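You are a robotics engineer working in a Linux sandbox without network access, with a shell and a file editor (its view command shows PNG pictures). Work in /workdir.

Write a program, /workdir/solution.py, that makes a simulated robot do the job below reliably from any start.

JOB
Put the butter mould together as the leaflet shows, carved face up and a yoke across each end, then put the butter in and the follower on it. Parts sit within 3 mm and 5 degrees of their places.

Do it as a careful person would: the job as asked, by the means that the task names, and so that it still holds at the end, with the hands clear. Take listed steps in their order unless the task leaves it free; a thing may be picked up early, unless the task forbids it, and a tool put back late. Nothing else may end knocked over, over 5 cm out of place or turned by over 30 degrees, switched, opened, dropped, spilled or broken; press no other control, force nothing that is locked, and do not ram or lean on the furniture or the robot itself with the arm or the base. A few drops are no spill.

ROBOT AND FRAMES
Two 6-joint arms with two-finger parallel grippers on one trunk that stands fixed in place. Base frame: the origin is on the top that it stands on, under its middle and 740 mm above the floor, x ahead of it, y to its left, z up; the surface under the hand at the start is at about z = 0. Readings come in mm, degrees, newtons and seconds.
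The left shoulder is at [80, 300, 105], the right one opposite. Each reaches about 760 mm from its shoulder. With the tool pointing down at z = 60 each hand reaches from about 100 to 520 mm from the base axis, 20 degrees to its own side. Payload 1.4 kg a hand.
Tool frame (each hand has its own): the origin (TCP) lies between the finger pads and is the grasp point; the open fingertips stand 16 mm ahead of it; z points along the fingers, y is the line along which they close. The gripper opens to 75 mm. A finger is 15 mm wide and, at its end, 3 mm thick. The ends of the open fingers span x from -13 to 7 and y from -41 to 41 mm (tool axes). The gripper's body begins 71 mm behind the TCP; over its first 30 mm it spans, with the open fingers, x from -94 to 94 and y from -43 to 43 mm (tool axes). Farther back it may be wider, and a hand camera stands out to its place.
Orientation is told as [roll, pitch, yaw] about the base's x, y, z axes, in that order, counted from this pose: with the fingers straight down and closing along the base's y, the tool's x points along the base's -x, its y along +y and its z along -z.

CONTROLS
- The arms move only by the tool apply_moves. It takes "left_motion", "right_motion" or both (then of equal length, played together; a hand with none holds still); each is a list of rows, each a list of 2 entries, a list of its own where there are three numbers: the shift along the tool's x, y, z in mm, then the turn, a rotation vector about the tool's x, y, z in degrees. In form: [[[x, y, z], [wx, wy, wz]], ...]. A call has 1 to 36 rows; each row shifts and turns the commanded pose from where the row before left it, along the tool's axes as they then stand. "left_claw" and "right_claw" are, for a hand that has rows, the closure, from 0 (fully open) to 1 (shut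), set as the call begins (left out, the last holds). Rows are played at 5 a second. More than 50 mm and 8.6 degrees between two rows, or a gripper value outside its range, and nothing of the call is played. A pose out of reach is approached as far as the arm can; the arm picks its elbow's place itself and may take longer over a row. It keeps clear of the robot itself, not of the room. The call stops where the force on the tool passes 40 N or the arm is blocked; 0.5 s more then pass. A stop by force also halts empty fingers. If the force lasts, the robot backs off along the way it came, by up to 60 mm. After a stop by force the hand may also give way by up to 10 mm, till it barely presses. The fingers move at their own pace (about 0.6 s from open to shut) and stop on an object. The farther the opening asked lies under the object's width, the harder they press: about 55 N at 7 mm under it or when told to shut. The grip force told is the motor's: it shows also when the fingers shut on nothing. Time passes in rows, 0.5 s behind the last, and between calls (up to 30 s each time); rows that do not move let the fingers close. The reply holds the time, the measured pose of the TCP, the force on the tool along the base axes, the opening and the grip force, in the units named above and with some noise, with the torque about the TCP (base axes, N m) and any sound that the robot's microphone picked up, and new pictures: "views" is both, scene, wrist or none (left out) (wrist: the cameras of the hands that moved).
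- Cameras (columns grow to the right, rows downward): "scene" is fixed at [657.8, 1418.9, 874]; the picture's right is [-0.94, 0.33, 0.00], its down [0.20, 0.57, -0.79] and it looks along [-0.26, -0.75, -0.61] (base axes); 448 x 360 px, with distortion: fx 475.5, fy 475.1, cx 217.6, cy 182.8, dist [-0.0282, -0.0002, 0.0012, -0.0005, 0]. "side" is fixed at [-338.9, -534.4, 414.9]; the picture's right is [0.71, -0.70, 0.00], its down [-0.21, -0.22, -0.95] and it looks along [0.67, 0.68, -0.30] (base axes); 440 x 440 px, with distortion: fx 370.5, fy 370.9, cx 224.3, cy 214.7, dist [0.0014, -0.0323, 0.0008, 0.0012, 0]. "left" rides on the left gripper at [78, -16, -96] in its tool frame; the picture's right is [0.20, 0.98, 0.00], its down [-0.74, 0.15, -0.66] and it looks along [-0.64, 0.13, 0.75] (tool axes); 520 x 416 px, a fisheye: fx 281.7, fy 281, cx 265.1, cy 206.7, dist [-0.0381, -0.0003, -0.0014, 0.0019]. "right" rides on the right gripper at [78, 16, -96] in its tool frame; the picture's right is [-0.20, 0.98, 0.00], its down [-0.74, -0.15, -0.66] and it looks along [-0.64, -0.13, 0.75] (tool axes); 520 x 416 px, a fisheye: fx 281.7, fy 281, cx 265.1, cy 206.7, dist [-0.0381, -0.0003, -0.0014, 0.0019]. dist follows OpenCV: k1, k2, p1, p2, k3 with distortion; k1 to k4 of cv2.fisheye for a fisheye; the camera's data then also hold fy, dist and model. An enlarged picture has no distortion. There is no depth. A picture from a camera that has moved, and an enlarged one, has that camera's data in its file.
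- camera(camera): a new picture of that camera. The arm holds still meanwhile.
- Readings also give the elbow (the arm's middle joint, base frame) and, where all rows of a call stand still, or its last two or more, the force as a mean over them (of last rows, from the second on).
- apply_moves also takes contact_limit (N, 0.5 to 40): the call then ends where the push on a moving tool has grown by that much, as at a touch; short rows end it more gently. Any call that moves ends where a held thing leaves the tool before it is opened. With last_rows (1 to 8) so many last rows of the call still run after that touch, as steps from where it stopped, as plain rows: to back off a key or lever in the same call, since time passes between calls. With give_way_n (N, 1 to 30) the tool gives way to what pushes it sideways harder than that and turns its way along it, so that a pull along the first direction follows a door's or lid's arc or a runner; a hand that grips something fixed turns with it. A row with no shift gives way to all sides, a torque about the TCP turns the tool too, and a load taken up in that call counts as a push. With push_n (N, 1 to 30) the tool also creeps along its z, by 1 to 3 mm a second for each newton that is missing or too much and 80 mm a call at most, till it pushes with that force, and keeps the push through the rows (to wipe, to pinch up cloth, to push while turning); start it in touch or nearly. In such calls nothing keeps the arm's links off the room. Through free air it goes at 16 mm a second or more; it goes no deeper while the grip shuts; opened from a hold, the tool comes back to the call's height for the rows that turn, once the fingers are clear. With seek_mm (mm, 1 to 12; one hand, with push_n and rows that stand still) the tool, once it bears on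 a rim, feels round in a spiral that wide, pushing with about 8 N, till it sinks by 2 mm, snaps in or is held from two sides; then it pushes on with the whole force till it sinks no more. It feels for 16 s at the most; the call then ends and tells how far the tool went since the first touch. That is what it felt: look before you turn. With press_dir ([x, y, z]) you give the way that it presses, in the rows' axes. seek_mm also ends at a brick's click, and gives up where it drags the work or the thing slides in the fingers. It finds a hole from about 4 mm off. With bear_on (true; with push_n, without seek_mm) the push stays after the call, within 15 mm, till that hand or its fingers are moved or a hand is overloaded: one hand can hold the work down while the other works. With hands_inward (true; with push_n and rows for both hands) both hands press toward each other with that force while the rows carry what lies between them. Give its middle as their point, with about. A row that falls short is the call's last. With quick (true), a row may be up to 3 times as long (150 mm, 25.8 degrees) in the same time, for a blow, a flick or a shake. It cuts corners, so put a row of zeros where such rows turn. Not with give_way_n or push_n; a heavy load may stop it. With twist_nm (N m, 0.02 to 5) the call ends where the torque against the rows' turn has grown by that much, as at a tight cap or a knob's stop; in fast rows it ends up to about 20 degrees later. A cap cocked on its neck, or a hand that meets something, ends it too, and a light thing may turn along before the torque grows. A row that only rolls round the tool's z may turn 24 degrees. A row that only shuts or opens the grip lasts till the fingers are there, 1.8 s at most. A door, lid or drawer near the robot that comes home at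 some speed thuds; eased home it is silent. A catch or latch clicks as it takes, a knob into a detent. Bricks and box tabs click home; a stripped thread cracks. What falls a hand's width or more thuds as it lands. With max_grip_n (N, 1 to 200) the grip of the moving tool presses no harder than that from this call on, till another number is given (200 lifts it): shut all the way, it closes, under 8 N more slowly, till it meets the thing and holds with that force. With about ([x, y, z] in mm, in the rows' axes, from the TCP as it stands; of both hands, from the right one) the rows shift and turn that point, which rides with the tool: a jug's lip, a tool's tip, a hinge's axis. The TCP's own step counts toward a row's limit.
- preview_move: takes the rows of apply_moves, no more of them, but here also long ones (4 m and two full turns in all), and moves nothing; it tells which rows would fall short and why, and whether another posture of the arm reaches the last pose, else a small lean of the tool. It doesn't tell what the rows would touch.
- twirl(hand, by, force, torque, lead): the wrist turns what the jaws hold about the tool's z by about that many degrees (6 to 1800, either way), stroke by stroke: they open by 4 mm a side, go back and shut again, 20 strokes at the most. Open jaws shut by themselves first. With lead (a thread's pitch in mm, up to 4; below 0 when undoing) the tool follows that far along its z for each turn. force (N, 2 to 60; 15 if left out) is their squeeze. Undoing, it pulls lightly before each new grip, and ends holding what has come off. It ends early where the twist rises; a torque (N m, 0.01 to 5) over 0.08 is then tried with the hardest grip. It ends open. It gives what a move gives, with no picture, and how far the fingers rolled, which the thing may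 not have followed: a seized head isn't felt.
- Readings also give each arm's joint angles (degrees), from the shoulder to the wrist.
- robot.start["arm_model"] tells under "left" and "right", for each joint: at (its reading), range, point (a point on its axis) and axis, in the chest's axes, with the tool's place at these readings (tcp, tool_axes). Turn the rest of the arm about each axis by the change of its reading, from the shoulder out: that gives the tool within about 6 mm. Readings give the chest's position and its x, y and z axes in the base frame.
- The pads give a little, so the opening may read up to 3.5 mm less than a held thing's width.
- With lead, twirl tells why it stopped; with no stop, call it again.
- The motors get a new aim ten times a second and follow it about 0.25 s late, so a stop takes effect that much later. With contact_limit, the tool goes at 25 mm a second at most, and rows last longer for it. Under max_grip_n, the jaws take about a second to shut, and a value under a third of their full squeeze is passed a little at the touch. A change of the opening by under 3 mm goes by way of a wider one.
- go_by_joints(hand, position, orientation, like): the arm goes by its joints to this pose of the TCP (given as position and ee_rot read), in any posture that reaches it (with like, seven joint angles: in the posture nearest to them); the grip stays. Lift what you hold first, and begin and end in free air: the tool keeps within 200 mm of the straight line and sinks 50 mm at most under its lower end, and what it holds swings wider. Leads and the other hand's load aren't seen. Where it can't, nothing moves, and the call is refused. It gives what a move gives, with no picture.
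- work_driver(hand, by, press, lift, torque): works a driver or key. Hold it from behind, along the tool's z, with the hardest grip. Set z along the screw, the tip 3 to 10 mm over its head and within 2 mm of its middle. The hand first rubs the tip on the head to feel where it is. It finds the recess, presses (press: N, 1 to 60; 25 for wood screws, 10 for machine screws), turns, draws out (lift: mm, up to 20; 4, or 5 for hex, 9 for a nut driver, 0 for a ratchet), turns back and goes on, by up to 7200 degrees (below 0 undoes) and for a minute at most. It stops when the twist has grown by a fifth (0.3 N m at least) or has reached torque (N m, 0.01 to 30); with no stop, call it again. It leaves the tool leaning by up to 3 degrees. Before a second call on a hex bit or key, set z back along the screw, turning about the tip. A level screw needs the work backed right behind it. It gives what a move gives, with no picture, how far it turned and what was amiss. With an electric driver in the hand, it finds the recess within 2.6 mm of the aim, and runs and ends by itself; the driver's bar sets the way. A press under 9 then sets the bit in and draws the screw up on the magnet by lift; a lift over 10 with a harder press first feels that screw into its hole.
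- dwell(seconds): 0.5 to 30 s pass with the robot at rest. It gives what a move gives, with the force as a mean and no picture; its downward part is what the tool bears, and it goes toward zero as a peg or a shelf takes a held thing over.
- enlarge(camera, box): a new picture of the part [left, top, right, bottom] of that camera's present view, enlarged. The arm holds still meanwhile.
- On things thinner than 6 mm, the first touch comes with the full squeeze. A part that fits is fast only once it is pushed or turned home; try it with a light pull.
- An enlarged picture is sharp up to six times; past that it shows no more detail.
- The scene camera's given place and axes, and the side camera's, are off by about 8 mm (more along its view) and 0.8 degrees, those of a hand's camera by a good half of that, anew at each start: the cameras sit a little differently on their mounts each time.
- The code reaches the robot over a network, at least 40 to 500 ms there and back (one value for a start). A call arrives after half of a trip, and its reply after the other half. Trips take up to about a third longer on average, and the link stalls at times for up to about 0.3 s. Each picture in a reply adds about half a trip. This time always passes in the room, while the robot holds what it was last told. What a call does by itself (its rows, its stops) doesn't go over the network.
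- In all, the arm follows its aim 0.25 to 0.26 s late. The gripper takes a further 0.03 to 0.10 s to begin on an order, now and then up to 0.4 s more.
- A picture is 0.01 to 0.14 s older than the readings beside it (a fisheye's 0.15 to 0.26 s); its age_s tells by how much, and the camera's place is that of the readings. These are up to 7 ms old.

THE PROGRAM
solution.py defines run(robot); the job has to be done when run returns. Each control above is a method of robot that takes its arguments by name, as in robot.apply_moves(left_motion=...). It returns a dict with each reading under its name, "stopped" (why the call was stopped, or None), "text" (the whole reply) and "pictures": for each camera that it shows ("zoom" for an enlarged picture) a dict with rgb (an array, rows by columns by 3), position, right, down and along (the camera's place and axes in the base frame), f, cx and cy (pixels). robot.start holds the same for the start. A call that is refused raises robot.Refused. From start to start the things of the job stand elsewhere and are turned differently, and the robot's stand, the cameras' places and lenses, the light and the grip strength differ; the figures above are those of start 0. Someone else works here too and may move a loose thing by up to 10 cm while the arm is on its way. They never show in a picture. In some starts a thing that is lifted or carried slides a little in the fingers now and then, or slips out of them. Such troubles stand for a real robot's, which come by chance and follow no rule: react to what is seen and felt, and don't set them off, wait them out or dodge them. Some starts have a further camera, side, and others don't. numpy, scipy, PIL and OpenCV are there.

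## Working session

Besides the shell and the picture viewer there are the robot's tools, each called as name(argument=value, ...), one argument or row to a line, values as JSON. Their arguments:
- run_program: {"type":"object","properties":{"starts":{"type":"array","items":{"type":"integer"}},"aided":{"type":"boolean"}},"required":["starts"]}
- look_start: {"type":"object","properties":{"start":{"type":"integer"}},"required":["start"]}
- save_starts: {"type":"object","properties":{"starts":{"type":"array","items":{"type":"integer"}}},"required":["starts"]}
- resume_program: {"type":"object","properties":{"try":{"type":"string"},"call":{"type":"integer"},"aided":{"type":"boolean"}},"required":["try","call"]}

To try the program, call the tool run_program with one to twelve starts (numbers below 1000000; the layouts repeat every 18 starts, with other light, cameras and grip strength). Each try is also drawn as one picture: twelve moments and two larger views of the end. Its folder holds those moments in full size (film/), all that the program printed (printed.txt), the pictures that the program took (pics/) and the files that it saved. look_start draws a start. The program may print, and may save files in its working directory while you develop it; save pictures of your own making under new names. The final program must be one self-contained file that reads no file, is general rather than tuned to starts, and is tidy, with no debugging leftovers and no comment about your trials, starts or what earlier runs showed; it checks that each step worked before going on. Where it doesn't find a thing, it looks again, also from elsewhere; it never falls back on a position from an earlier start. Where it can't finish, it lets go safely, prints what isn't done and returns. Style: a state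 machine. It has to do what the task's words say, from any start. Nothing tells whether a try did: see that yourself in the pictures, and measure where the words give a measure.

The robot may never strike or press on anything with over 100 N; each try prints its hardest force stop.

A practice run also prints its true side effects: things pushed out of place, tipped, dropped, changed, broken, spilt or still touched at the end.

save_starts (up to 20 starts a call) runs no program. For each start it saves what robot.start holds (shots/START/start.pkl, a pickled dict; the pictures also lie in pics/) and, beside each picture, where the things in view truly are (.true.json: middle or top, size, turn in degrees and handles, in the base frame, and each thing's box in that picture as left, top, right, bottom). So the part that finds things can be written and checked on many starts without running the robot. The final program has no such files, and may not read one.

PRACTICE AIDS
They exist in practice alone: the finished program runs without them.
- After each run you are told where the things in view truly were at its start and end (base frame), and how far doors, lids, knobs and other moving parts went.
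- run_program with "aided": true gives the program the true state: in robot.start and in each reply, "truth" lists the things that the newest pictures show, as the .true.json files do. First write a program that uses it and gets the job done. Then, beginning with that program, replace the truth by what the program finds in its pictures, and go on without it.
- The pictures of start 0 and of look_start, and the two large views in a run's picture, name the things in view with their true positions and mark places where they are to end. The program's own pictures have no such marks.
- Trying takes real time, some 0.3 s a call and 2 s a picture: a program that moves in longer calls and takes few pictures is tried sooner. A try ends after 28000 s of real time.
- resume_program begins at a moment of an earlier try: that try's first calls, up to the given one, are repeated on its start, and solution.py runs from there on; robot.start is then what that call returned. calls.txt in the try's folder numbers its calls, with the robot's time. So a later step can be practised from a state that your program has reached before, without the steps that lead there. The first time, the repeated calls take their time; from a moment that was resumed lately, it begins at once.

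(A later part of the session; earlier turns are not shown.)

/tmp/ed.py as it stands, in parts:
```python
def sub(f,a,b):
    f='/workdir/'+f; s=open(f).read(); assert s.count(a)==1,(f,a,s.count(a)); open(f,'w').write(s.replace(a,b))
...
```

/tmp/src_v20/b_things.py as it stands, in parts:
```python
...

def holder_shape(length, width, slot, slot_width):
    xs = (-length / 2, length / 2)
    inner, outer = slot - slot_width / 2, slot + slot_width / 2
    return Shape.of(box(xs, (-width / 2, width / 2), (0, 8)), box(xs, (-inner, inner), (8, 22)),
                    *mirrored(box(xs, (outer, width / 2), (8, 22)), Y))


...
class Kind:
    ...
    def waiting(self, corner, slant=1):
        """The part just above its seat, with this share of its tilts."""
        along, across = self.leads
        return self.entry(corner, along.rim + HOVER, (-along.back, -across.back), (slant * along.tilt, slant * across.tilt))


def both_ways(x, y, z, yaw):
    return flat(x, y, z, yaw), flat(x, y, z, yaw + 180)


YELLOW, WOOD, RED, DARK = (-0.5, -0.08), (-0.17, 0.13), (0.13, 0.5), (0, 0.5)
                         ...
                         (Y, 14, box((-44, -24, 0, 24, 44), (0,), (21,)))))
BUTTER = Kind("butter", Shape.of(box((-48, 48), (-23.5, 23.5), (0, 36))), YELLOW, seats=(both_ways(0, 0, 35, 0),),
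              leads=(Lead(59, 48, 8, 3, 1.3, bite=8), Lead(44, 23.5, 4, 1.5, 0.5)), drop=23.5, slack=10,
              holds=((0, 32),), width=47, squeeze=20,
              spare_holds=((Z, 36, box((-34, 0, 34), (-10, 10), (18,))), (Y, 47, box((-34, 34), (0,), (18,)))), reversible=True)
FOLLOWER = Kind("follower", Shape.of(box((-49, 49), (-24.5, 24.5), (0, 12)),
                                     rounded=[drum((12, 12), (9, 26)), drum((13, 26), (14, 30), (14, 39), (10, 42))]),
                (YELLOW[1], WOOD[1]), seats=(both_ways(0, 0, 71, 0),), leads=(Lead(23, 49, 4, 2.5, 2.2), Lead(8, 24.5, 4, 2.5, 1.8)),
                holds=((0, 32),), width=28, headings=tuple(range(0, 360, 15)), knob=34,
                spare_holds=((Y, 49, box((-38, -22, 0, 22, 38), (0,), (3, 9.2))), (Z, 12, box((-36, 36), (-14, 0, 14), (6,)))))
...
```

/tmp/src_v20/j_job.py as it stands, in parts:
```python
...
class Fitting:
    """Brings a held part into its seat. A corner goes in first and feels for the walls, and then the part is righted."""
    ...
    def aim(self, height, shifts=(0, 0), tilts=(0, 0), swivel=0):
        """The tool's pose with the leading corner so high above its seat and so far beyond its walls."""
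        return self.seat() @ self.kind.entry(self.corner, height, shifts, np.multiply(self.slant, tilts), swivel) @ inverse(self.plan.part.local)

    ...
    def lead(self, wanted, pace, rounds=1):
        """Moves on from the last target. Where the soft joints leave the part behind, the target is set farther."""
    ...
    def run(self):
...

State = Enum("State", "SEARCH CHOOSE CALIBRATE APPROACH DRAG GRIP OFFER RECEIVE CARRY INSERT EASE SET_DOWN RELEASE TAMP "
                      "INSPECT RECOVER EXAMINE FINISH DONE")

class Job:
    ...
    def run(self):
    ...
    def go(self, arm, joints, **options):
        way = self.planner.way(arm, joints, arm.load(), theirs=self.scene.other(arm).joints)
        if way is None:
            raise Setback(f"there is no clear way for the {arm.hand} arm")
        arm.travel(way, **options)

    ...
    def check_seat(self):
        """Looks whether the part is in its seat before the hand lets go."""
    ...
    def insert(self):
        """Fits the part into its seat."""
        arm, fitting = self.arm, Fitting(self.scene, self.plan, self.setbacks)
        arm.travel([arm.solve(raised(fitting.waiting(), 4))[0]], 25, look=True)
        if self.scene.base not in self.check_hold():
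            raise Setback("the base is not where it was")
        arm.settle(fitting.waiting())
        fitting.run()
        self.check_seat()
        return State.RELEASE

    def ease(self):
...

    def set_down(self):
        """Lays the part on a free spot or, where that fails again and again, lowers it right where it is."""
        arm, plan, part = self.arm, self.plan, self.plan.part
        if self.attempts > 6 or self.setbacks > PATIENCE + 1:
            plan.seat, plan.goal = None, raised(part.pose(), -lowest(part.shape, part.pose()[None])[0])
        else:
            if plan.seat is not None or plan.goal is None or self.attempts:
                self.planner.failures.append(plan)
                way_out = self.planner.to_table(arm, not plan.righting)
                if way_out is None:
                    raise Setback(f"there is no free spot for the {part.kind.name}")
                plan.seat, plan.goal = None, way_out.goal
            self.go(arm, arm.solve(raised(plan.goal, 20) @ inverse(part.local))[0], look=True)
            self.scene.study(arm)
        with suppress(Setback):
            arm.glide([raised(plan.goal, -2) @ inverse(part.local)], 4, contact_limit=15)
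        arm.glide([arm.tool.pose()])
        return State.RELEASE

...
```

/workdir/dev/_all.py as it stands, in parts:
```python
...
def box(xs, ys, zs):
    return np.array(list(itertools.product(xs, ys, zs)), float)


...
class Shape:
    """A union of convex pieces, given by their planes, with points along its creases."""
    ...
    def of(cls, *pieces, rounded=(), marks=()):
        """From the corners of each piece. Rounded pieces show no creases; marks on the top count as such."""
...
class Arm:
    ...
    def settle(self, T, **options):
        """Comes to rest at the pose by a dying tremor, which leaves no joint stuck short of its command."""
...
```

```bash
cd /workdir; cat > /tmp/e21.py <<'E'
exec(open('/tmp/ed.py').read())
sub('src/b_things.py','BUTTER = Kind("butter", Shape.of(box((-48, 48), (-23.5, 23.5), (0, 36))), YELLOW, seats=(both_ways(0, 0, 35, 0),),',
 'BUTTER = Kind("butter", butter_shape(), YELLOW, seats=(both_ways(0, 0, 35, 0),),')
sub('src/b_things.py','def holder_shape(','''def butter_shape():
    """Its edges are rounded, so that its outline looks a little smaller than it is."""
    return Shape.of(box((-47.4, 47.4), (-22.9, 22.9), (0.6, 35.4)))


def holder_shape(''')
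sub('src/j_job.py','CARRY INSERT EASE SET_DOWN RELEASE TAMP "\n                      "INSPECT','CARRY INSERT EASE CENTRE SET_DOWN "\n                      "RELEASE TAMP INSPECT')
sub('src/j_job.py','''        arm.settle(fitting.waiting())
        fitting.run()
        self.check_seat()
        return State.RELEASE
''','''        arm.settle(fitting.waiting())
        fitting.run()
        self.check_seat()
        return State.CENTRE if fitting.kind in (BUTTER, FOLLOWER) else State.RELEASE
''')
sub('src/j_job.py','''    def set_down(self):''','''    def centre(self):
        """The butter and the follower have play between the walls, so they are brought to the middle before they are let go."""
        fitting = Fitting(self.scene, self.plan)
        fitting.lead(fitting.aim(fitting.kind.drop), 1.5, 3)
        return State.RELEASE

    def set_down(self):''')
E
python3 /tmp/e21.py; grep -n "State = " -A2 src/j_job.py; grep -n "BUTTER" src/*.py | cut -c1-170; grep -h -A12 "HELDFIT \(follower\|butter\)" runs/027_start504/trace.txt | cut -c1-200 | head -50
```

```text
106:State = Enum("State", "SEARCH CHOOSE CALIBRATE APPROACH DRAG GRIP OFFER RECEIVE CARRY INSERT EASE CENTRE SET_DOWN "
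107-                      "RELEASE TAMP INSPECT RECOVER EXAMINE FINISH DONE")
108-
src/b_things.py:125:BUTTER = Kind("butter", butter_shape(), YELLOW, seats=(both_ways(0, 0, 35, 0),),
src/b_things.py:138:LEAFLET_ORDER = [PRINT, SIDE, SIDE, END, END, YOKE, YOKE, BUTTER, FOLLOWER]
src/g_scene.py:44:        self.things += [Thing(kind) for kind in (PRINT, FOLLOWER, BUTTER, YOKE, YOKE)]
src/g_scene.py:149:        lying = spread([8, 8, 5], [7, 7, 6]) if thing.kind is BUTTER else spread([8, 8, 0.3], [0.2, 0.2, 6])
src/j_job.py:403:        return State.CENTRE if fitting.kind in (BUTTER, FOLLOWER) else State.RELEASE
[287 583s]   HELDFIT butter m3.7 [-2.8  0.7 -0.1 -0.2  2.2  0.2]
[287 583s] == RELEASE butter
[288 585s]    grip (61,) w 60.7 N 0.1
[289 587s]    glide err [ 1.4 -0.1  0.3] [-0.  -0.3 -0. ] w 60.7
[289 587s] == TAMP butter
[291 592s]    glide err [ 1.3 -0.5 -0.1] [-0.  -0.7 -0.1] w 0.0
[292 593s]    glide err [ 0.7 -0.1  0.9] [-0.  -0.5 -0.2] w 0.0
[292 593s] == INSPECT butter
[293 594s]   track butter True s2.6 q0.96 [ 4.9 -2.   4.7  0.2 -0.2 -0.2]
[294 598s]   track butter True s1.7 q0.98 [-2.1 -1.2 -1.2 -1.  -0.2 -0.1]
[294 598s] sits butter [ 1.4 -2.3  1.7 -0.2 -0.8 -0.2] m3.8 True
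[294 598s] == SEARCH 
[294 598s] == CHOOSE 
--
[315 638s]   HELDFIT follower m2.9 [-1.8 -1.7  1.1 -0.3  0.3  0.2]
[315 638s] == RELEASE follower
[316 640s]    grip (42,) w 42.2 N 0.1
[317 642s]    glide err [3.2 0.7 1.8] [-0.1 -1.   0.1] w 42.2
[317 642s] == INSPECT follower
[318 643s]   track follower True s1.4 q0.80 [-2.3 -2.   0.6 -0.1  0.7 -0. ]
[319 648s]   track follower True s1.3 q0.89 [ 0.7 -1.6 -1.9 -4.1  0.9 -0.3]
[319 648s] sits follower [-1.5 -2.2  0.5 -0.8  0.6 -0. ] m3.0 True
[319 648s] == SEARCH 
[319 648s] == CHOOSE 
[319 648s] == FINISH 
```

```bash
cd /workdir; cat src/h_plan.py
```

```text
# ---------------------------------------------------------------- planning

CRUISE = 108        # hand and load travel above this height, over all that stands on the table
MAST = np.array([20, 0, 500])
DETOUR = 14         # the cost of setting a part down on the way to take it anew


def gap_to_post(top, radius, points):
    return np.linalg.norm(np.column_stack([points[:, :2] - top[:2], np.maximum(points[:, 2] - top[2], 0)]), axis=1).min() - radius


def backed(tool, distance):
    return tool @ pose(-distance * Z)


def downward(count, lean):
    """Random orientations of a tool that points down, leaning by about so many degrees."""
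    return rot(RANDOM.normal(0, lean * DEG, (count, 3)) * (1, 1, 0)) @ rot(np.outer(RANDOM.uniform(-np.pi, np.pi, count), Z)) @ DOWN


def lying_on(shape, face):
    """The shape on the table with this side of its box down and its middle over the origin."""
    T = pose(rotation=Rotation.align_vectors([-Z], [face])[0].as_matrix())
    return pose(-apply(T, shape.middle) * (1, 1, 0) - lowest(shape, T[None]) * Z) @ T


@dataclass
class Plan:
    arm: Arm
    part: Thing
    grip: np.ndarray        # the tool in the part's axes
    width: float            # between the pads; zero where the shut fingers only press on the part
    cost: float
    seat: int = None        # None where the part does not go to a seat yet
    goal: np.ndarray = None     # the part on the base, or else on the table or in the air
    opening: float = WIDEST     # of the fingers on their way to it
    righting: bool = False      # the grip serves only to hand the part to the other arm


class Planner:
    """Finds grips and ways that keep clear of the things, the leaflet and the robot's stand."""

    def __init__(self, scene):
        self.scene = scene
        self.failures = []      # plans that have not worked
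        self.answers = {}       # what the robot has told about poses close to its body

    def stand_gap(self, points):
        return min(gap_to_post(MAST, 45, points),
                   *(gap_to_post(arm.kinematics.foot + 25 * Z, 58, points) for arm in self.scene.arms))

    def body_gap(self, arm, joints, load):
        """A cautious guess of the room between the stand and the arm with its load, given in the tool's axes."""
        return min(self.stand_gap(apply(arm.tool_at(joints), load)), gap_to_post(MAST, 75, arm.limbs(joints)))

    def mutual_gap(self, arm, joints, load, theirs):
        """The room between the arm with its load and the other one at their joints."""
        other = self.scene.other(arm)
        points, limbs, their_limbs = apply(arm.tool_at(joints), load), arm.limbs(joints), other.limbs(theirs)
        solids = hand_solids(other.opening, other.tool_at(theirs))
        solids += [(other.held.shape, other.tool_at(theirs) @ other.held.local)] if other.held else []
        return min(gap_to(solids, points), gap_to(solids, limbs, 90) - 40, cdist(points[::5], their_limbs).min() - 45,
                   cdist(limbs, their_limbs).min() - 90)

    def crowding(self, arm, T, opening, solids, least):
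        """A cost of the hand standing at this pose; infinite where it has less than the least room."""
        hand = hand_points(opening)
        points = apply(T, hand)
        gap = min(gap_to(solids, points), points[:, 2].min() + 3.5, self.scene.table.gap(points),
                  self.stand_gap(apply(T, finger_points(opening))))
        tight = 15 - self.body_gap(arm, arm.solve(T)[0], hand)
        if gap < least or tight > 55:
            return np.inf
        key = arm, T.round(1).tobytes()
        if tight > -35 and key not in self.answers:
            self.answers[key] = arm.cramp(T)
        return max(least + 4 - gap, 0) / 2 + max(tight, 0) / 20 + self.answers.get(key, 0)

    def reaching(self, plan, start, solids):
        """A cost of reaching for the part that lies at the start. Sets the plan's opening: narrower where there is no room."""
        for spare, least, cost in ((26, 3, 0), (12, 3, 3), (9, 1.2, 12)):
            plan.opening = min(plan.width + spare, WIDEST)
            cost += self.crowding(plan.arm, start @ plan.grip, plan.opening, solids, least)
            if cost < np.inf and gap_to([(plan.part.shape, inverse(plan.grip))], hand_points(plan.opening)) > 1:
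                return cost + 3 * (plan.opening < plan.width + 6)
        return np.inf

    def regret(self, arm, part, grips):
        """A cost of the grips that are like those that have failed."""
        return sum(3 * (np.abs(grips - failed.grip)[:, :3, :3].max((1, 2)) < 0.2)
                   for failed in self.failures if failed.arm is arm and failed.part is part)

    @staticmethod
    def ascent(arm, joints, load):
        """Postures from this one straight up to where the arm can travel. The fingers lean outward where they have to."""
        postures = [joints]
        for _ in range(40):
            T = arm.tool_at(joints)
            missing = CRUISE + 6 - apply(T, load)[:, 2].min()
            if missing < 0.5:
                break
            higher, room = arm.solve(raised(T, min(missing, 10)))
            if room < 4:
                higher, room = arm.solve(pose(T[:3, 3], rot(-3 * DEG * arm.kinematics.chain(joints)[2][1]) @ T[:3, :3]))
            joints = higher if room > min(arm.solve(T)[1], 4) - 0.1 else joints - (0, 1.5, 0, 0, 0, 0)
            postures.append(joints)
        return postures

    def aloft(self, arm, joints, load):
        return self.ascent(arm, joints, load)[-1]

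    def way(self, arm, goal, load, start=None, theirs=None):
        """Joint waypoints up, across and down to the goal, past the other arm at their joints; None if there is no clear way."""
        ends = np.array([self.aloft(arm, joints, load) for joints in (arm.joints if start is None else start, goal)])

        def gaps(joints):
            T = arm.tool_at(joints)
            points = apply(T, load)
            return np.array([points[:, 2].min() - CRUISE + 10, 5 * arm.solve(T)[1], self.scene.table.gap(points),
                             50 if theirs is None else self.mutual_gap(arm, joints, load, theirs) - 4, self.body_gap(arm, joints, load)])

        least = np.minimum(6, np.minimum(*map(gaps, ends)) - 2)
        hubs = hub(ends)
        detours = [[], *[[ends.mean(0) + share * (hubs - ends).mean(0)] for share in (0.3, 0.6, 1)], (ends + hubs) / 2, hubs,
                   *[[arm.solve(backed(arm.tool_at(ends[0]), back))[0]] for back in (40, 80)]]
        tight = []
        for detour in detours:
            path = [ends[0], *detour, ends[1]]
            spare = np.min([gaps(joints) for a, b in zip(path, path[1:])
                            for joints in np.linspace(a, b, 3 + int(np.abs(b - a).max() / 8))[1:]], axis=0) - least
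            if spare.min() > 0:
                return [*path, goal]
            if spare[:-1].min() > -4 and spare[-1] > -30:
                tight.append((spare[-1], [*path, goal]))
        return max(tight, key=lambda entry: entry[0])[1] if tight else None

    @staticmethod
    def grips(kind):
        """Tool poses in the part's axes, leaning about the line along which the fingers close, and their costs."""
        choices = list(itertools.product(kind.holds, kind.headings, range(-56, 57, 7)))
        poses = [flat(x, 0, z, heading) @ turn(Y, lean) @ pose(rotation=DOWN) @ pose((0, 0, -PAD)) for (x, z), heading, lean in choices]
        return np.array(poses), np.array([(lean / 22) ** 2 + (x / 26) ** 2 + abs(np.sin(heading * DEG)) / 2
                                          for (x, _), heading, lean in choices])

    @staticmethod
    def spare_grips(kind):
        """Tool poses in the part's axes that come from any side, their widths and their costs."""
        grips = []
        for axis, width, places in kind.spare_holds:
            for place, across, angle in itertools.product(places, (axis, -axis), range(0, 360, 10)):
                along, offset = rot(axis * angle * DEG) @ np.roll(axis, 1), place - kind.shape.middle
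                T = pose(place - PAD * along, np.column_stack([np.cross(across, along), across, along]))
                grips.append((T, width, offset @ offset / 45 ** 2 - 0.15 * np.clip(offset @ along, -5, 5)))
        return map(np.array, zip(*grips))

    @staticmethod
    def strain(arm, tools, height, lenient=False):
        """A cost of going from these poses up by the height; infinite beyond the arm's reach."""
        room = np.minimum(arm.solve(tools)[1], arm.solve(raised(tools, height))[1])
        return np.where(room > (-1 if lenient else 1.5), (np.maximum(14 - room, 0) / 5) ** 2, np.inf)

    def blindness(self, arm, tools):
        """A cost of the base being out of the camera's sight from these poses."""
        cameras, points = tools @ arm.camera.local, apply(self.scene.base.pose(), BASE.shape.points[::25])
        pixels = arm.lens.project((points - cameras[:, None, :3, 3]) @ cameras[:, :3, :3])
        return 25 * np.maximum(0.45 - np.all((pixels > 5) & (pixels < arm.lens.size), axis=2).mean(1), 0)

    def best(self, part, start, goals, arms):
        """The cheapest plan that takes the part to one of the (seat, goal) pairs, if any. Without a start it is in the hand."""
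        kind, held = part.kind, start is None
        grips, costs = (inverse(part.local)[None], np.zeros(1)) if held else self.grips(kind)
        others, options = self.scene.solids(without=[part]), []
        for arm in arms:
            taking = costs if held else costs + self.strain(arm, start @ grips, 32) + self.regret(arm, part, grips)
            for seat, goal in goals:
                end = goal if seat is None else raised(self.scene.base.pose() @ goal, kind.drop)
                total = taking + self.strain(arm, end @ grips, 32 if seat is None else kind.leads[0].rim - kind.drop + HOVER, held)
                if seat is not None:
                    entries = [self.scene.base.pose() @ goal @ kind.waiting(corner) for corner in kind.corners(goal)]
                    total += 5 * np.all([self.strain(arm, entry @ grips, 4) == np.inf for entry in entries], axis=0)
                    total += self.blindness(arm, entries[0] @ grips)
                options += [(Plan(arm, part, grips[i], kind.width, total[i], seat, goal), end) for i in np.flatnonzero(total < np.inf)]
        best, least = None, np.inf
        for plan, end in sorted(options, key=lambda option: option[0].cost)[:200]:
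            if plan.cost < least:
                plan.cost += self.crowding(plan.arm, end @ plan.grip, kind.width, others, -1.5 if held else 0.8)
            if plan.cost < least and not held:
                plan.cost += self.reaching(plan, start, others)
            if plan.cost < least:
                best, least = plan, plan.cost
        return best

    def free_spots(self, part):
        """Poses on the bare table for the part, the nearest to its way to the mould first."""
        scene = self.scene
        others, middle = scene.solids(without=[part]), (part.pose()[:2, 3] + scene.base.pose()[:2, 3]) / 2
        spots = [flat(*place, 0, RANDOM.uniform(0, 360)) for place in RANDOM.uniform((150, -450), (440, 600), (400, 2))]
        spots.sort(key=lambda spot: np.linalg.norm(spot[:2, 3] - middle))
        return (spot for spot in spots if self.stand_gap(spot[None, :3, 3]) > 130 and scene.table.bare(spot[:3, 3], 45)
                and gap_to(others, apply(spot, part.shape.points[::4])) > 28)

    def to_table(self, arm, upright):
        """A plan that sets down what the arm holds: upright or on the side that faces away from the hand, else as it hangs."""
        part, along = arm.held, arm.held.local[2, :3]
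        for face in (-Z if upright else nearest_axis(along), along):
            goals = (spot @ lying_on(part.shape, face) for spot in itertools.islice(self.free_spots(part), 60))
            plans = list(itertools.islice(filter(None, (self.best(part, None, [(None, goal)], [arm]) for goal in goals)), 3))
            if plans:
                return min(plans, key=lambda plan: plan.cost)
        return None

    def by_way_of_table(self, part):
        """A plan that sets the part down on a free spot from which it can be taken to a seat."""
        options = []
        for spot in itertools.islice(self.free_spots(part), 30 if tilt_of(part.pose()) < 55 else 0):
            onward = self.best(part, spot, self.scene.free_seats(part.kind), self.scene.arms)
            plan = onward and self.best(part, part.pose(), [(None, spot)], self.scene.arms)
            if plan:
                plan.cost += onward.cost + DETOUR
                options.append(plan)
            if len(options) == 4:
                break
        return min(options, key=lambda plan: plan.cost, default=None)

    def takings(self, taker, part, grip, width):
        """Plans by which the taker closes on the part clear of a hand that holds it with this grip."""
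        kind, opening = part.kind, min(part.kind.width + 26, WIDEST)
        grips, costs = self.grips(kind)
        seated = [self.strain(taker, self.scene.base.pose() @ goal @ grips, kind.leads[0].rim) for _, goal in self.scene.free_seats(kind)]
        costs = costs + np.min(seated, axis=0).clip(0, DETOUR / 3) + self.regret(taker, part, grips)
        giving = [solid for back in (0, 35) for solid in hand_solids(min(width + 14, WIDEST), backed(grip, back))]
        coming, plans = np.vstack([hand_points(opening)[::2] - back * Z for back in (0, 30, 70)]), []
        for i in np.argsort(costs)[:120]:
            gap = gap_to(giving, apply(grips[i], coming))
            if gap > 8:
                plans.append(Plan(taker, part, grips[i], kind.width, costs[i] + (max(28 - gap, 0) / 7) ** 2, opening=opening))
        return sorted(plans, key=lambda plan: plan.cost)[:6]

    def meetings(self, giver, part, grip, width):
        """Plans for the other arm to take the part out of this grip, the cheapest first. The goal is where they meet."""
        taker, options, count = self.scene.other(giver), [], 3000
        load = np.vstack([hand_points(width), apply(inverse(grip), part.shape.corners)])
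        outline = load[ConvexHull(load).vertices]
        for plan in self.takings(taker, part, grip, width):
            theirs = poses_from(downward(count, 29), np.zeros(3), RANDOM.uniform((220, -170, 160), (420, 170, 330), (count, 3)))
            ours = theirs @ inverse(plan.grip) @ grip
            room = np.min([arm.solve(backed(tools, back))[1] for arm, tools, far in ((giver, ours, 35), (taker, theirs, 70))
                           for back in (0, far)], axis=0)
            low = (ours[:, 2, :3] @ outline.T + ours[:, 2, 3:]).min(1)
            costs = plan.cost + (np.maximum(16 - room, 0) / 5) ** 2 + 6 * (1 + theirs[:, 2, 2]) + theirs[:, 2, 3] / 100
            costs[(room < 6) | (low < CRUISE + 10)] = np.inf
            options += [(replace(plan, cost=costs[i], goal=ours[i] @ inverse(grip)), ours[i], theirs[i])
                        for i in np.argsort(costs)[:12] if costs[i] < np.inf]
        for plan, ours, theirs in sorted(options, key=lambda option: option[0].cost):
            postures = ((giver, ours, load), (taker, backed(theirs, 70), hand_points(plan.opening)))
            if all(min(self.body_gap(arm, arm.solve(T)[0], points), self.scene.table.gap(apply(T, points))) > 10 for arm, T, points in postures) \
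                    and self.mutual_gap(taker, taker.solve(theirs)[0], BODY_POINTS, giver.solve(ours)[0]) > 8:
                yield plan

    def handover(self, giver, width):
        """The other arm's plan for taking what this one holds, with clear ways there and back."""
        grip = inverse(giver.held.local)
        for plan in itertools.islice(self.meetings(giver, giver.held, grip, width), 15):
            ours, withdrawn = (giver.solve(backed(plan.goal @ grip, back))[0] for back in (0, 35))
            theirs, waiting = (plan.arm.solve(backed(plan.goal @ plan.grip, back))[0] for back in (0, 70))
            if (self.way(giver, ours, giver.load(), theirs=plan.arm.joints) and self.way(plan.arm, waiting, hand_points(plan.opening), theirs=ours)
                    and self.way(giver, giver.rest, hand_points(WIDEST), withdrawn, theirs)):
                return plan
        return None

    def righting(self, part, start):
        """A plan that picks up a part however it lies at the start, to hand it over or at least to lay it on a free spot."""
        grips, widths, costs = self.spare_grips(part.kind)
        others, options, plans = self.scene.solids(without=[part]), [], []
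        slant = np.arccos(np.clip(-(start @ grips)[:, 2, 2], -1, 1)) / DEG
        fit = (slant < 62) & ((start @ grips)[:, 2] @ (0, 0, TIP, 1) > 0)
        for arm in self.scene.arms:
            total = 2 * DETOUR + costs + (slant / 25) ** 2 + self.strain(arm, start @ grips, 32) + self.regret(arm, part, grips)
            options += [Plan(arm, part, grips[i], widths[i], total[i], righting=True) for i in np.flatnonzero((total < np.inf) & fit)]
        for plan in sorted(options, key=lambda plan: plan.cost)[:600]:
            if len(plans) < 8 and all(other.arm is not plan.arm or np.abs(to_twist(inverse(other.grip) @ plan.grip) * (1, 1, 1, 30, 30, 30)).max() > 12
                                      for other in plans):
                plan.cost += self.reaching(plan, start, others)
                if plan.cost < np.inf:
                    onward = next(self.meetings(plan.arm, part, plan.grip, plan.width), None)
                    plan.cost += min(onward.cost, 2 * DETOUR) if onward else 2 * DETOUR
                    plans.append(plan)
        return min(plans, key=lambda plan: plan.cost, default=None)

    def pressing(self, part, spot, start, end):
        """A plan that sets the shut fingertips on a spot over the part at the start, with room to follow it to the end."""
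        others, tools = self.scene.solids(without=[part]), poses_from(downward(600, 17), TIP * Z, spot - TIP * Z)
        moved, options = end @ inverse(start) @ tools, []
        for arm in self.scene.arms:
            costs = (self.strain(arm, tools, 40) + self.strain(arm, moved, 32) + 20 * (1 + tools[:, 2, 2])
                     + np.abs(arm.solve(tools)[0] - arm.joints).max(1) / 30)
            options += [Plan(arm, part, inverse(start) @ tool, 0, cost, goal=end, opening=0) for tool, cost in zip(tools, costs)]
        return next((plan for plan in sorted(options, key=lambda plan: plan.cost)[:40]
                     if plan.cost + sum(self.crowding(plan.arm, T @ plan.grip, 0, others, 3) for T in (start, end)) < np.inf), None)

    def tamping(self, part):
        """A plan that follows a part down into its seat, if it is one that falls the last of the way and lies over it."""
        seat, goal = min(self.scene.free_seats(part.kind), key=lambda entry: self.scene.misfit(part, entry[1]))
        end = self.scene.base.pose() @ goal
        if not part.kind.drop or np.linalg.norm(apply(part.pose() - end, part.shape.middle)[:2]) > 15:
            return None
        plan = self.pressing(part, apply(end, (part.shape.high[2] + 2) * Z), end, end)
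        return plan and replace(plan, seat=seat, goal=goal)

    def drag(self, part):
        """A plan that draws a part which the fingers cannot get round to a spot with more room, nearer to an arm."""
        shape, start, others, ends = part.shape, part.pose(), self.scene.solids(without=[part]), []
        points, middle = apply(start, shape.hull_points), apply(start, inner_points(shape).mean(0))
        relief, least = Relief(others, middle), np.clip(gap_to(others, points + 3 * Z), -1, 2) - 2
        for angle, length in itertools.product(range(0, 360, 20), (30, 60, 100)):
            shift = rot(Z * angle * DEG) @ X * length
            end = relief.tumble(shape, (pose(shift) @ start)[None])[0]
            outline = apply(end, shape.hull_points)
            if (min(gap_to(others, points + 3 * Z + share * shift) for share in np.linspace(0, 1, length // 3)) > least
                    and min(self.scene.table.gap(outline) + 10, self.stand_gap(outline) - 20) > 0):
                away = min(np.linalg.norm((middle + shift - arm.kinematics.foot)[:2]) for arm in self.scene.arms)
                ends.append((abs(away - 330) / 12 + length / 15 - min(gap_to(others, outline + 6 * Z), 25), end))
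        top = middle + (200 - shape.hit(apply(inverse(start), middle + 200 * Z), -start[2:3, :3])[0]) * Z
        fallback = None
        for _, end in sorted(ends, key=lambda entry: entry[0])[:12]:
            plan = self.pressing(part, top, start, pose(apply(end - start, shape.middle)) @ start)
            if plan and self.righting(part, end):
                return plan
            fallback = fallback or plan
        return fallback

    def choose(self, parts):
        """The plan to follow next for one or two parts of a kind, with an eye to the one that is left."""
        plans = [self.best(part, part.pose(), list(goals), self.scene.arms)
                 for part in parts for _, goals in itertools.groupby(self.scene.free_seats(part.kind), lambda goal: goal[0])]
        plans = [plan for plan in plans if plan]

        def outlook(plan):
            rest = [other.cost for other in plans if other.part is not plan.part and other.seat != plan.seat]
            return 1.01 * plan.cost + min(rest + [2 * DETOUR])

        plan = min(plans, key=outlook, default=None)
        if plan is None or plan.cost > 1.5 * DETOUR:
            plans = [plan, *map(self.by_way_of_table, parts)]
            plans += [self.righting(part, part.pose()) for part in parts if part.fallen and not any(plans)]
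            plan = min(filter(None, plans), key=lambda plan: plan.cost, default=None)
        return plan
```

```bash
cd /workdir; python3 dev/build.py trace.py; (cd dev; timeout 400 python3 mock2.py 7 > /tmp/mock21.txt 2>&1 &) ; cat src/a_geometry.py src/c_kinematics.py src/e_belief.py src/i_search.py
```

```text
2507 lines
import itertools
import re
from contextlib import suppress
from dataclasses import dataclass, replace
from enum import Enum

import cv2
import numpy as np
from scipy.ndimage import maximum_filter1d
from scipy.spatial import ConvexHull
from scipy.spatial.distance import cdist
from scipy.spatial.transform import Rotation

X, Y, Z = np.eye(3)
DEG = np.pi / 180
HANDS = ("left", "right")


# ---------------------------------------------------------------- rigid motions
# A pose is a 4 x 4 matrix in mm; a twist is (shift, rotation vector) in the pose's own axes.

def unit(vectors):
    return vectors / (np.linalg.norm(vectors, axis=-1, keepdims=True) + 1e-12)


def nearest_axis(vector):
    return np.sign(vector) * np.eye(3)[np.abs(vector).argmax()]


def rot(vector):
    return Rotation.from_rotvec(vector).as_matrix()


def pose(position=(0, 0, 0), rotation=None):
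    out = np.eye(4)
    out[:3, 3] = position
    if rotation is not None:
        out[:3, :3] = rotation
    return out


def turn(axis, degrees):
    return pose(rotation=rot(axis * degrees * DEG))


def flat(x, y, z, yaw):
    return pose((x, y, z), rot(Z * yaw * DEG))


def inverse(T):
    return pose(-T[:3, :3].T @ T[:3, 3], T[:3, :3].T)


def apply(T, points):
    return np.asarray(points, float) @ T[:3, :3].T + T[:3, 3]


def from_twist(twist):
    return pose(twist[:3], rot(twist[3:]))


def to_twist(T):
    return np.r_[T[:3, 3], Rotation.from_matrix(T[:3, :3]).as_rotvec()]


def adjoint(T):
    """Carries a twist from the axes of T into the axes in which T is given."""
    R = T[:3, :3]
    return np.block([[R, np.cross(T[:3, 3], R.T).T], [np.zeros((3, 3)), R]])


def raised(T, height):
    return pose((0, 0, height)) @ T


def yaw_of(T):
    return np.arctan2(T[1, 0], T[0, 0]) / DEG


def tilt_of(T):
    return np.arccos(np.clip(T[2, 2], -1, 1)) / DEG


def spread(shift, angle):
    """Covariance of a twist from its deviations in mm and degrees (one or three of each)."""
    return np.diag(np.r_[np.ones(3) * shift, np.ones(3) * angle * DEG] ** 2)


# ---------------------------------------------------------------- solid models

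def box(xs, ys, zs):
    return np.array(list(itertools.product(xs, ys, zs)), float)


def drum(*rings):
    """A turned piece from (radius, z) pairs."""
    angles = np.arange(12) * np.pi / 6
    return np.array([(radius * np.cos(a), radius * np.sin(a), z) for a in angles for radius, z in rings])


def line(start, end):
    """A mark: point, tangent and outward direction along a level line."""
    step = np.subtract(end, start)
    return [(point, unit(step), Z) for point in np.linspace(start, end, int(np.linalg.norm(step) / 2))]


def circle(radius, z):
    spokes = rot(np.outer(np.linspace(0, 2 * np.pi, int(6 * radius), endpoint=False), Z)) @ X
    return [(radius * spoke + z * Z, np.cross(Z, spoke), Z) for spoke in spokes]


def mirrored(piece, axis):
    return [piece, piece * (1 - 2 * axis)]


class Shape:
    """A union of convex pieces, given by their planes, with points along its creases."""

    def __init__(self, planes, corners, creases):
        most = max(map(len, planes))
        self.planes = np.array([np.vstack([p, np.tile(p[0], (most - len(p), 1))]) for p in planes])
        self.corners, self.creases = corners, creases
        self.points, self.tangents, self.normals = creases[:, 0], creases[:, 1], creases[:, 2]
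        self.low, self.high = corners.min(0), corners.max(0)
        self.middle = (self.low + self.high) / 2
        self.hull_points = np.vstack([corners[ConvexHull(corners).vertices], self.points[::max(len(creases) // 70, 1)]])
        self.radius = np.linalg.norm(corners, axis=1).max()

    @classmethod
    def of(cls, *pieces, rounded=(), marks=()):
        """From the corners of each piece. Rounded pieces show no creases; marks on the top count as such."""
        everything = [*pieces, *rounded]
        planes = [np.unique(ConvexHull(piece).equations.round(5) + 0.0, axis=0) for piece in everything]
        solid = cls(planes, np.vstack(everything), np.zeros((0, 3, 3)))
        creases = {tuple(np.floor(crease[0] / 1.2)): crease
                   for piece, faces in zip(pieces, planes) for crease in solid._creases_of(piece, faces)}
        return cls(planes, solid.corners, np.array([*creases.values(), *marks]).reshape(-1, 3, 3))

    @classmethod
    def joined(cls, solids):
        """From (shape, pose) pairs."""
        planes = [faces @ inverse(T) for shape, T in solids for faces in shape.planes]
        creases = [shape.creases @ T[:3, :3].T + np.outer(X, T[:3, 3]) for shape, T in solids]
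        return cls(planes, np.vstack([apply(T, shape.corners) for shape, T in solids]), np.vstack(creases))

    def _creases_of(self, piece, planes):
        """Point, tangent and outward direction along those edges of a piece that show on the union."""
        around = (np.arange(24) + 0.5) * np.pi / 12
        on_face = np.abs(piece @ planes[:, :3].T + planes[:, 3]) < 0.01
        for i, j in itertools.combinations(range(len(piece)), 2):
            faces = planes[on_face[i] & on_face[j], :3]
            length = np.linalg.norm(piece[j] - piece[i])
            if len(faces) != 2 or length < 2:
                continue
            along = (piece[j] - piece[i]) / length
            count = int(length / 1.5)
            points = piece[i] + np.outer((np.arange(count) + 0.5) / count * length, along)
            ring = np.outer(np.cos(around), faces[0]) + np.outer(np.sin(around), np.cross(along, faces[0]))
            inside = (self.distance((points[:, None] + 0.2 * ring).reshape(-1, 3)) < 0).reshape(count, -1)
            for point, filled in zip(points, inside):
                if abs(filled.mean() - 0.5) > 0.07 and 0 < filled.mean() < 0.9:
                    yield np.array([point, along, unit(ring[~filled].mean(0))])

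    def distance(self, points):
        """How far the points lie outside (at least); negative inside."""
        pieces, faces, _ = self.planes.shape
        planes = self.planes.reshape(-1, 4)
        return (points @ planes[:, :3].T + planes[:, 3]).reshape(-1, pieces, faces).max(2).min(1)

    def hit(self, origin, rays):
        """The distance along each ray to the shape; inf where it misses."""
        pieces, faces, _ = self.planes.shape
        normals = self.planes[:, :, :3].reshape(-1, 3)
        gap = -(normals @ origin + self.planes[:, :, 3].ravel())
        slope = rays @ normals.T + 1e-12
        reach = (gap / slope).reshape(-1, pieces, faces)
        entering = (slope < 0).reshape(reach.shape)
        near = np.where(entering, reach, 0).max(2)
        far = np.where(entering, np.inf, reach).min(2)
        return np.where(near < far, near, np.inf).min(1)


def first_hits(solids, rays):
    """For unit rays from the origin: the distance to the nearest of the (shape, pose) solids, and its index."""
    depth, index = np.full(len(rays), np.inf), np.full(len(rays), -1)
    for i, (shape, T) in enumerate(solids):
        centre = T[:3, 3]
        ahead = np.maximum(rays @ centre, 0)
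        close = np.flatnonzero(centre @ centre - ahead ** 2 < shape.radius ** 2)
        if len(close):
            found = shape.hit(-T[:3, :3].T @ centre, rays[close] @ T[:3, :3])
            nearer = found < depth[close]
            depth[close[nearer]], index[close[nearer]] = found[nearer], i
    return depth, index


def gap_to(solids, points, gap=50.0):
    """The room between the points and the solids, if it is less than this gap."""
    for shape, T in solids:
        local = (points - T[:3, 3]) @ T[:3, :3]
        local = local[np.all((local > shape.low - gap) & (local < shape.high + gap), axis=1)]
        if len(local):
            gap = min(gap, shape.distance(local).min())
    return gap


# ---------------------------------------------------------------- kinematics

DOWN = np.diag([-1.0, 1.0, -1.0])      # the tool's axes at roll = pitch = yaw = 0
JOINTS = [0, 1, 3, 4, 5, 6]            # the six of the seven listed joints that move


def tool_reading(reply, hand):
    angles = Rotation.from_euler("xyz", reply[hand + "_ee_rot"], degrees=True)
    return pose(reply[hand + "_position"], angles.as_matrix() @ DOWN)


class Kinematics:
    """One arm: a swivel, three parallel pitch joints, a wrist joint across them and a roll. Angles in degrees."""

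    def __init__(self, start, hand):
        model = start["arm_model"][hand]
        at, self.limits, axis = (np.array(model[key], float)[JOINTS] for key in ("at", "range", "axis"))
        point = np.array(model["point"])[JOINTS] + start["chest position"]
        outward = np.cross(axis[1], Z)
        self.signs = np.sign([axis[0, 2], axis[4] @ outward, axis[5, 2]])
        self.foot = np.r_[point[0, :2], point[1, 2]]
        self.shoulder = (point[1] - point[0]) @ outward
        self.upper, self.fore = np.linalg.norm(point[2:4] - point[1:3], axis=1)
        forearm = point[3] - point[2]
        self.crook = at[1] + at[2] - np.arctan2(forearm @ outward, forearm[2]) / DEG
        wrist = point[4] + axis[4] * ((point[5] - point[4]) @ axis[4])
        self.neck = np.linalg.norm(wrist - point[3])
        self.reach = np.array(model["tool_axes"]) @ (np.add(model["tcp"], start["chest position"]) - wrist)

    def chain(self, q):
        """The tool's pose, a point on each joint's axis, and the axes."""
        swivel = rot(Z * self.signs[0] * q[0] * DEG)
        links = [swivel @ rot(Y * a * DEG) for a in (q[1], q[1] + q[2] - self.crook, q[1] + q[2] + q[3] - 180)]
        across = links[2] @ rot(X * self.signs[1] * (q[4] - 90) * DEG)
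        R = across @ rot(Z * self.signs[2] * q[5] * DEG) @ DOWN
        steps = [self.foot, swivel[:, 0] * self.shoulder, links[0][:, 2] * self.upper, links[1][:, 2] * self.fore,
                 links[2][:, 2] * -self.neck, np.zeros(3)]
        points = np.cumsum(steps, axis=0)
        axes = [Z * self.signs[0], *[swivel[:, 1]] * 3, links[2][:, 0] * self.signs[1], across[:, 2] * self.signs[2]]
        return pose(points[5] + R @ self.reach, R), points, np.array(axes)

    def tool(self, q):
        return self.chain(q)[0]

    def within(self, q):
        return np.clip(q, *(self.limits + (0.3, -0.3)).T)

    def jacobian(self, q):
        """The tool's twist for a degree of each joint."""
        T, points, axes = self.chain(q)
        return adjoint(inverse(T)) @ np.vstack([np.cross(points, axes).T, axes.T]) * DEG

    def solve(self, T, offsets=0):
        """Joint angles, less the offsets, for one pose or an array of them, and the degrees left to the nearest limit."""
        R = T[..., :3, :3]
        wrist = T[..., :3, 3] - R @ self.reach - self.foot
        swivel = np.arctan2(wrist[..., 1], wrist[..., 0])
        c, s = np.cos(swivel)[..., None], np.sin(swivel)[..., None]
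        M = R @ DOWN
        first, second = c * M[..., 0, :] + s * M[..., 1, :], c * M[..., 1, :] - s * M[..., 0, :]
        pitch = np.arctan2(first[..., 2], M[..., 2, 2])
        across = -np.arcsin(np.clip(second[..., 2], -1, 1))
        roll = np.arctan2(second[..., 0], second[..., 1])
        out = np.hypot(wrist[..., 0], wrist[..., 1]) - self.shoulder + self.neck * np.sin(pitch)
        up = wrist[..., 2] + self.neck * np.cos(pitch)
        cosine = (out ** 2 + up ** 2 - self.upper ** 2 - self.fore ** 2) / (2 * self.upper * self.fore)
        bend = np.arccos(np.clip(cosine, -1, 1))
        lift = np.arctan2(out, up) - np.arctan2(self.fore * np.sin(bend), self.upper + self.fore * np.cos(bend))
        elbow = bend / DEG + self.crook
        q = np.stack([self.signs[0] * swivel / DEG, lift / DEG, elbow, 180 + (pitch - lift) / DEG - elbow,
                      90 + self.signs[1] * across / DEG, self.signs[2] * roll / DEG], axis=-1) - offsets
        room = np.minimum(q - self.limits[:, 0], self.limits[:, 1] - q).min(-1)
        stretch = np.where(cosine < 1, (bend / DEG - 15) / 2, -100 * cosine)
        return q, np.minimum(room, stretch)


# ---------------------------------------------------------------- what is believed

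class Frame:
    """A pose within a parent frame, or within the base frame. Its error is a twist in the parent's axes."""

    parent = local = span = None

    def lineage(self):
        return (self.parent.lineage() if self.parent else []) + [self]

    def pose(self):
        return self.parent.pose() @ self.local if self.parent else self.local

    def basis(self):
        """What its error does to it, as a twist in its own axes."""
        return adjoint(inverse(self.local))

    def nudge(self, error):
        self.local = self.local @ from_twist(self.basis() @ error)


class Linkage(Frame):
    """The tool as the joints carry it. Its error is how far each joint stands from its reading."""

    def __init__(self, kinematics):
        self.kinematics, self.readings, self.offsets = kinematics, np.zeros(6), np.zeros(6)

    def basis(self):
        return self.kinematics.jacobian(self.readings + self.offsets)

    def nudge(self, error):
        self.offsets = self.offsets + error
        self.local = self.kinematics.tool(self.readings + self.offsets)


class Belief:
    """An iterated Kalman filter over a tree of frames: it calibrates the arms while it locates the things."""

    def __init__(self):
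        self.frames, self.covariance = [], np.zeros((0, 0))
        self.ground = Frame()
        self.place(self.ground, None, np.eye(4), np.zeros((6, 6)))

    def place(self, frame, parent, local, covariance):
        """Sets a frame anew and forgets what was known of it."""
        if frame.span is None:
            frame.span = slice(len(self.covariance), len(self.covariance) + 6)
            self.frames.append(frame)
            self.covariance = np.pad(self.covariance, (0, 6))
        frame.parent, frame.local = parent, local
        self.loosen(frame, covariance, keep=0)

    def loosen(self, frame, covariance, keep=1):
        """Adds doubt, given in the frame's own axes or, for a linkage, by its joints."""
        carry = np.eye(6) if isinstance(frame, Linkage) else adjoint(frame.local)
        self.covariance[frame.span] *= keep
        self.covariance[:, frame.span] *= keep
        self.covariance[frame.span, frame.span] += carry @ covariance @ carry.T

    def _relation(self, frame, viewer):
        J = np.zeros((6, len(self.covariance)))
        for sign, end in ((1, frame), (-1, viewer)):
            for link in end.lineage():
                J[:, link.span] += sign * adjoint(link.pose()) @ link.basis()
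        return inverse(viewer.pose()) @ frame.pose(), adjoint(inverse(frame.pose())) @ J

    def expect(self, frame, viewer):
        """The frame's pose in the viewer's axes, and its covariance."""
        T, J = self._relation(frame, viewer)
        return T, J @ self.covariance @ J.T

    def surprise(self, frame, viewer, fit, noise):
        """By how many deviations the fit lies off what was expected."""
        T, covariance = self.expect(frame, viewer)
        error = to_twist(inverse(fit.pose) @ T)
        return np.sqrt(error @ np.linalg.solve(np.eye(6) + fit.information @ (covariance + noise), fit.information @ error))

    def fuse(self, frame, viewer, fit, noise):
        damping = np.linalg.inv(np.eye(6) + fit.information @ noise)
        information, pull = damping @ fit.information, damping @ fit.pull
        total = np.zeros(len(self.covariance))
        for _ in range(3):
            T, J = self._relation(frame, viewer)
            shared = self.covariance @ J.T
            gain = shared @ np.linalg.inv(np.eye(6) + information @ J @ shared)
            step = gain @ (pull - information @ (to_twist(inverse(fit.pose) @ T) - J @ total)) - total
            for each in self.frames:
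                each.nudge(step[each.span])
            total += step
        self.covariance -= gain @ information @ shared.T
        self.covariance = (self.covariance + self.covariance.T) / 2


# ---------------------------------------------------------------- searching

NARROW = 8      # the opening at which the fingers hide least


class Lookout:
    """Picks the viewpoints that show most of the places where a lost thing may be."""

    def __init__(self, scene, planner):
        self.scene, self.planner = scene, planner
        self.cells = box(np.arange(20, 600, 40), np.arange(-660, 900, 40), (15,))
        distance = np.min([np.linalg.norm(self.cells[:, :2] - arm.kinematics.foot[:2], axis=1) for arm in scene.arms], axis=0)
        self.likely = ((distance > 90) * np.interp(distance, (520, 680), (1, 0)) * np.interp(self.cells[:, 0], (20, 140), (0.3, 1))
                       * np.interp(self.cells[:, 1], (-560, -400), (0.3, 1)))
        self.begin()

    def _start(self, spots, interest, fading=0.5, facing=Z):
        self.spots, self.interest, self.fading, self.facing, self.eyes = spots, interest, fading, facing, []

    def begin(self):
        self._start(self.cells, self.likely.copy(), 0.85)

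    def suspect(self, place):
        """Starts afresh, around the place where a thing was last."""
        self._start(self.cells, 0.05 * self.likely + np.exp(-0.5 * (np.linalg.norm(self.cells[:, :2] - place[:2], axis=1) / 80) ** 2))

    def focus(self, part, facing=Z):
        """Starts afresh, with the corners of a part that is to be seen well from this direction."""
        corners = apply(part.pose(), box(*zip(part.shape.low, part.shape.high)))
        self._start(np.vstack([self.cells, corners]), np.r_[0.001 * self.likely, np.ones(8)], facing=facing)

    def _viewpoints(self, arm, count=9000):
        foot, hand = arm.kinematics.foot, arm.load() if arm.held else hand_points(NARROW)
        bearing, radius = RANDOM.uniform(-100, 100, count) * DEG, RANDOM.uniform(200, 480, count)
        tools = np.tile(np.eye(4), (count, 1, 1))
        tools[:, :3, 3] = np.column_stack([foot[0] + radius * np.cos(bearing), foot[1] + radius * np.sin(bearing), RANDOM.uniform(130, 330, count)])
        tools[:, :3, :3] = downward(count, 26)
        joints, room = arm.solve(tools)
        x, y, z = (tools[:, :3] @ np.pad(hand[ConvexHull(hand).vertices], ((0, 0), (0, 1)), constant_values=1).T).transpose(1, 0, 2)
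        good = ((room > 6) & (z.min(1) > CRUISE + 15) & ((x - 0.3 * z).max(1) < Tabletop.BACK - 40) & ((y * np.sign(foot[1])).min(1) > -120)
                & (np.hypot(x - foot[0], y - foot[1]).min(1) > 110) & (np.hypot(x - MAST[0], y - MAST[1]).min(1) > 130))
        return joints[good], tools[good] @ arm.camera.local

    def _sight(self, arm, cameras):
        """How well each camera would show a thing on each spot, from 0 to 1."""
        points = (self.spots - cameras[:, None, :3, 3]) @ cameras[:, :3, :3]
        distance = np.linalg.norm(points, axis=2)
        margin = lookup(arm.clear_view(NARROW), arm.lens.project(points)) * distance / arm.lens.focal[0]
        steepness = (np.abs((cameras[:, None, :3, 3] - self.spots) @ self.facing) + 15) / distance
        return (np.minimum(margin / 70, 1) ** 2 * np.interp(distance, (120, 160, 250, 450, 600), (0, 1, 1, 0.75, 0))
                * np.interp(steepness, (0.5, 0.7), (0, 1)))

    def next_view(self, arms, active, theirs=None):
        """An arm and its way to a viewpoint, past the other one at their joints; None if there is none."""
        options = []
        self.eyes.append(active.camera.pose()[:2, 3])
        for arm in arms:
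            joints, cameras = self._viewpoints(arm)
            sight = self._sight(arm, cameras)
            worth = sight @ self.interest / (1 + np.abs(joints - arm.joints).max(1) / 250) * (1 if arm is active else 0.5)
            for eye in self.eyes:
                worth *= np.clip(np.linalg.norm(cameras[:, :2, 3] - eye, axis=1) / 150, 0.2, 1)
            options += [(worth[i], arm, joints[i], sight[i]) for i in np.argsort(-worth)[:40]]
        for _, arm, joints, sight in sorted(options, key=lambda option: -option[0]):
            clear = theirs is None or self.planner.mutual_gap(arm, joints, arm.load(), theirs) > 30
            way = clear and self.planner.way(arm, joints, arm.load(), theirs=theirs)
            if way:
                self.interest *= 1 - self.fading * sight
                return arm, way
        return None
```

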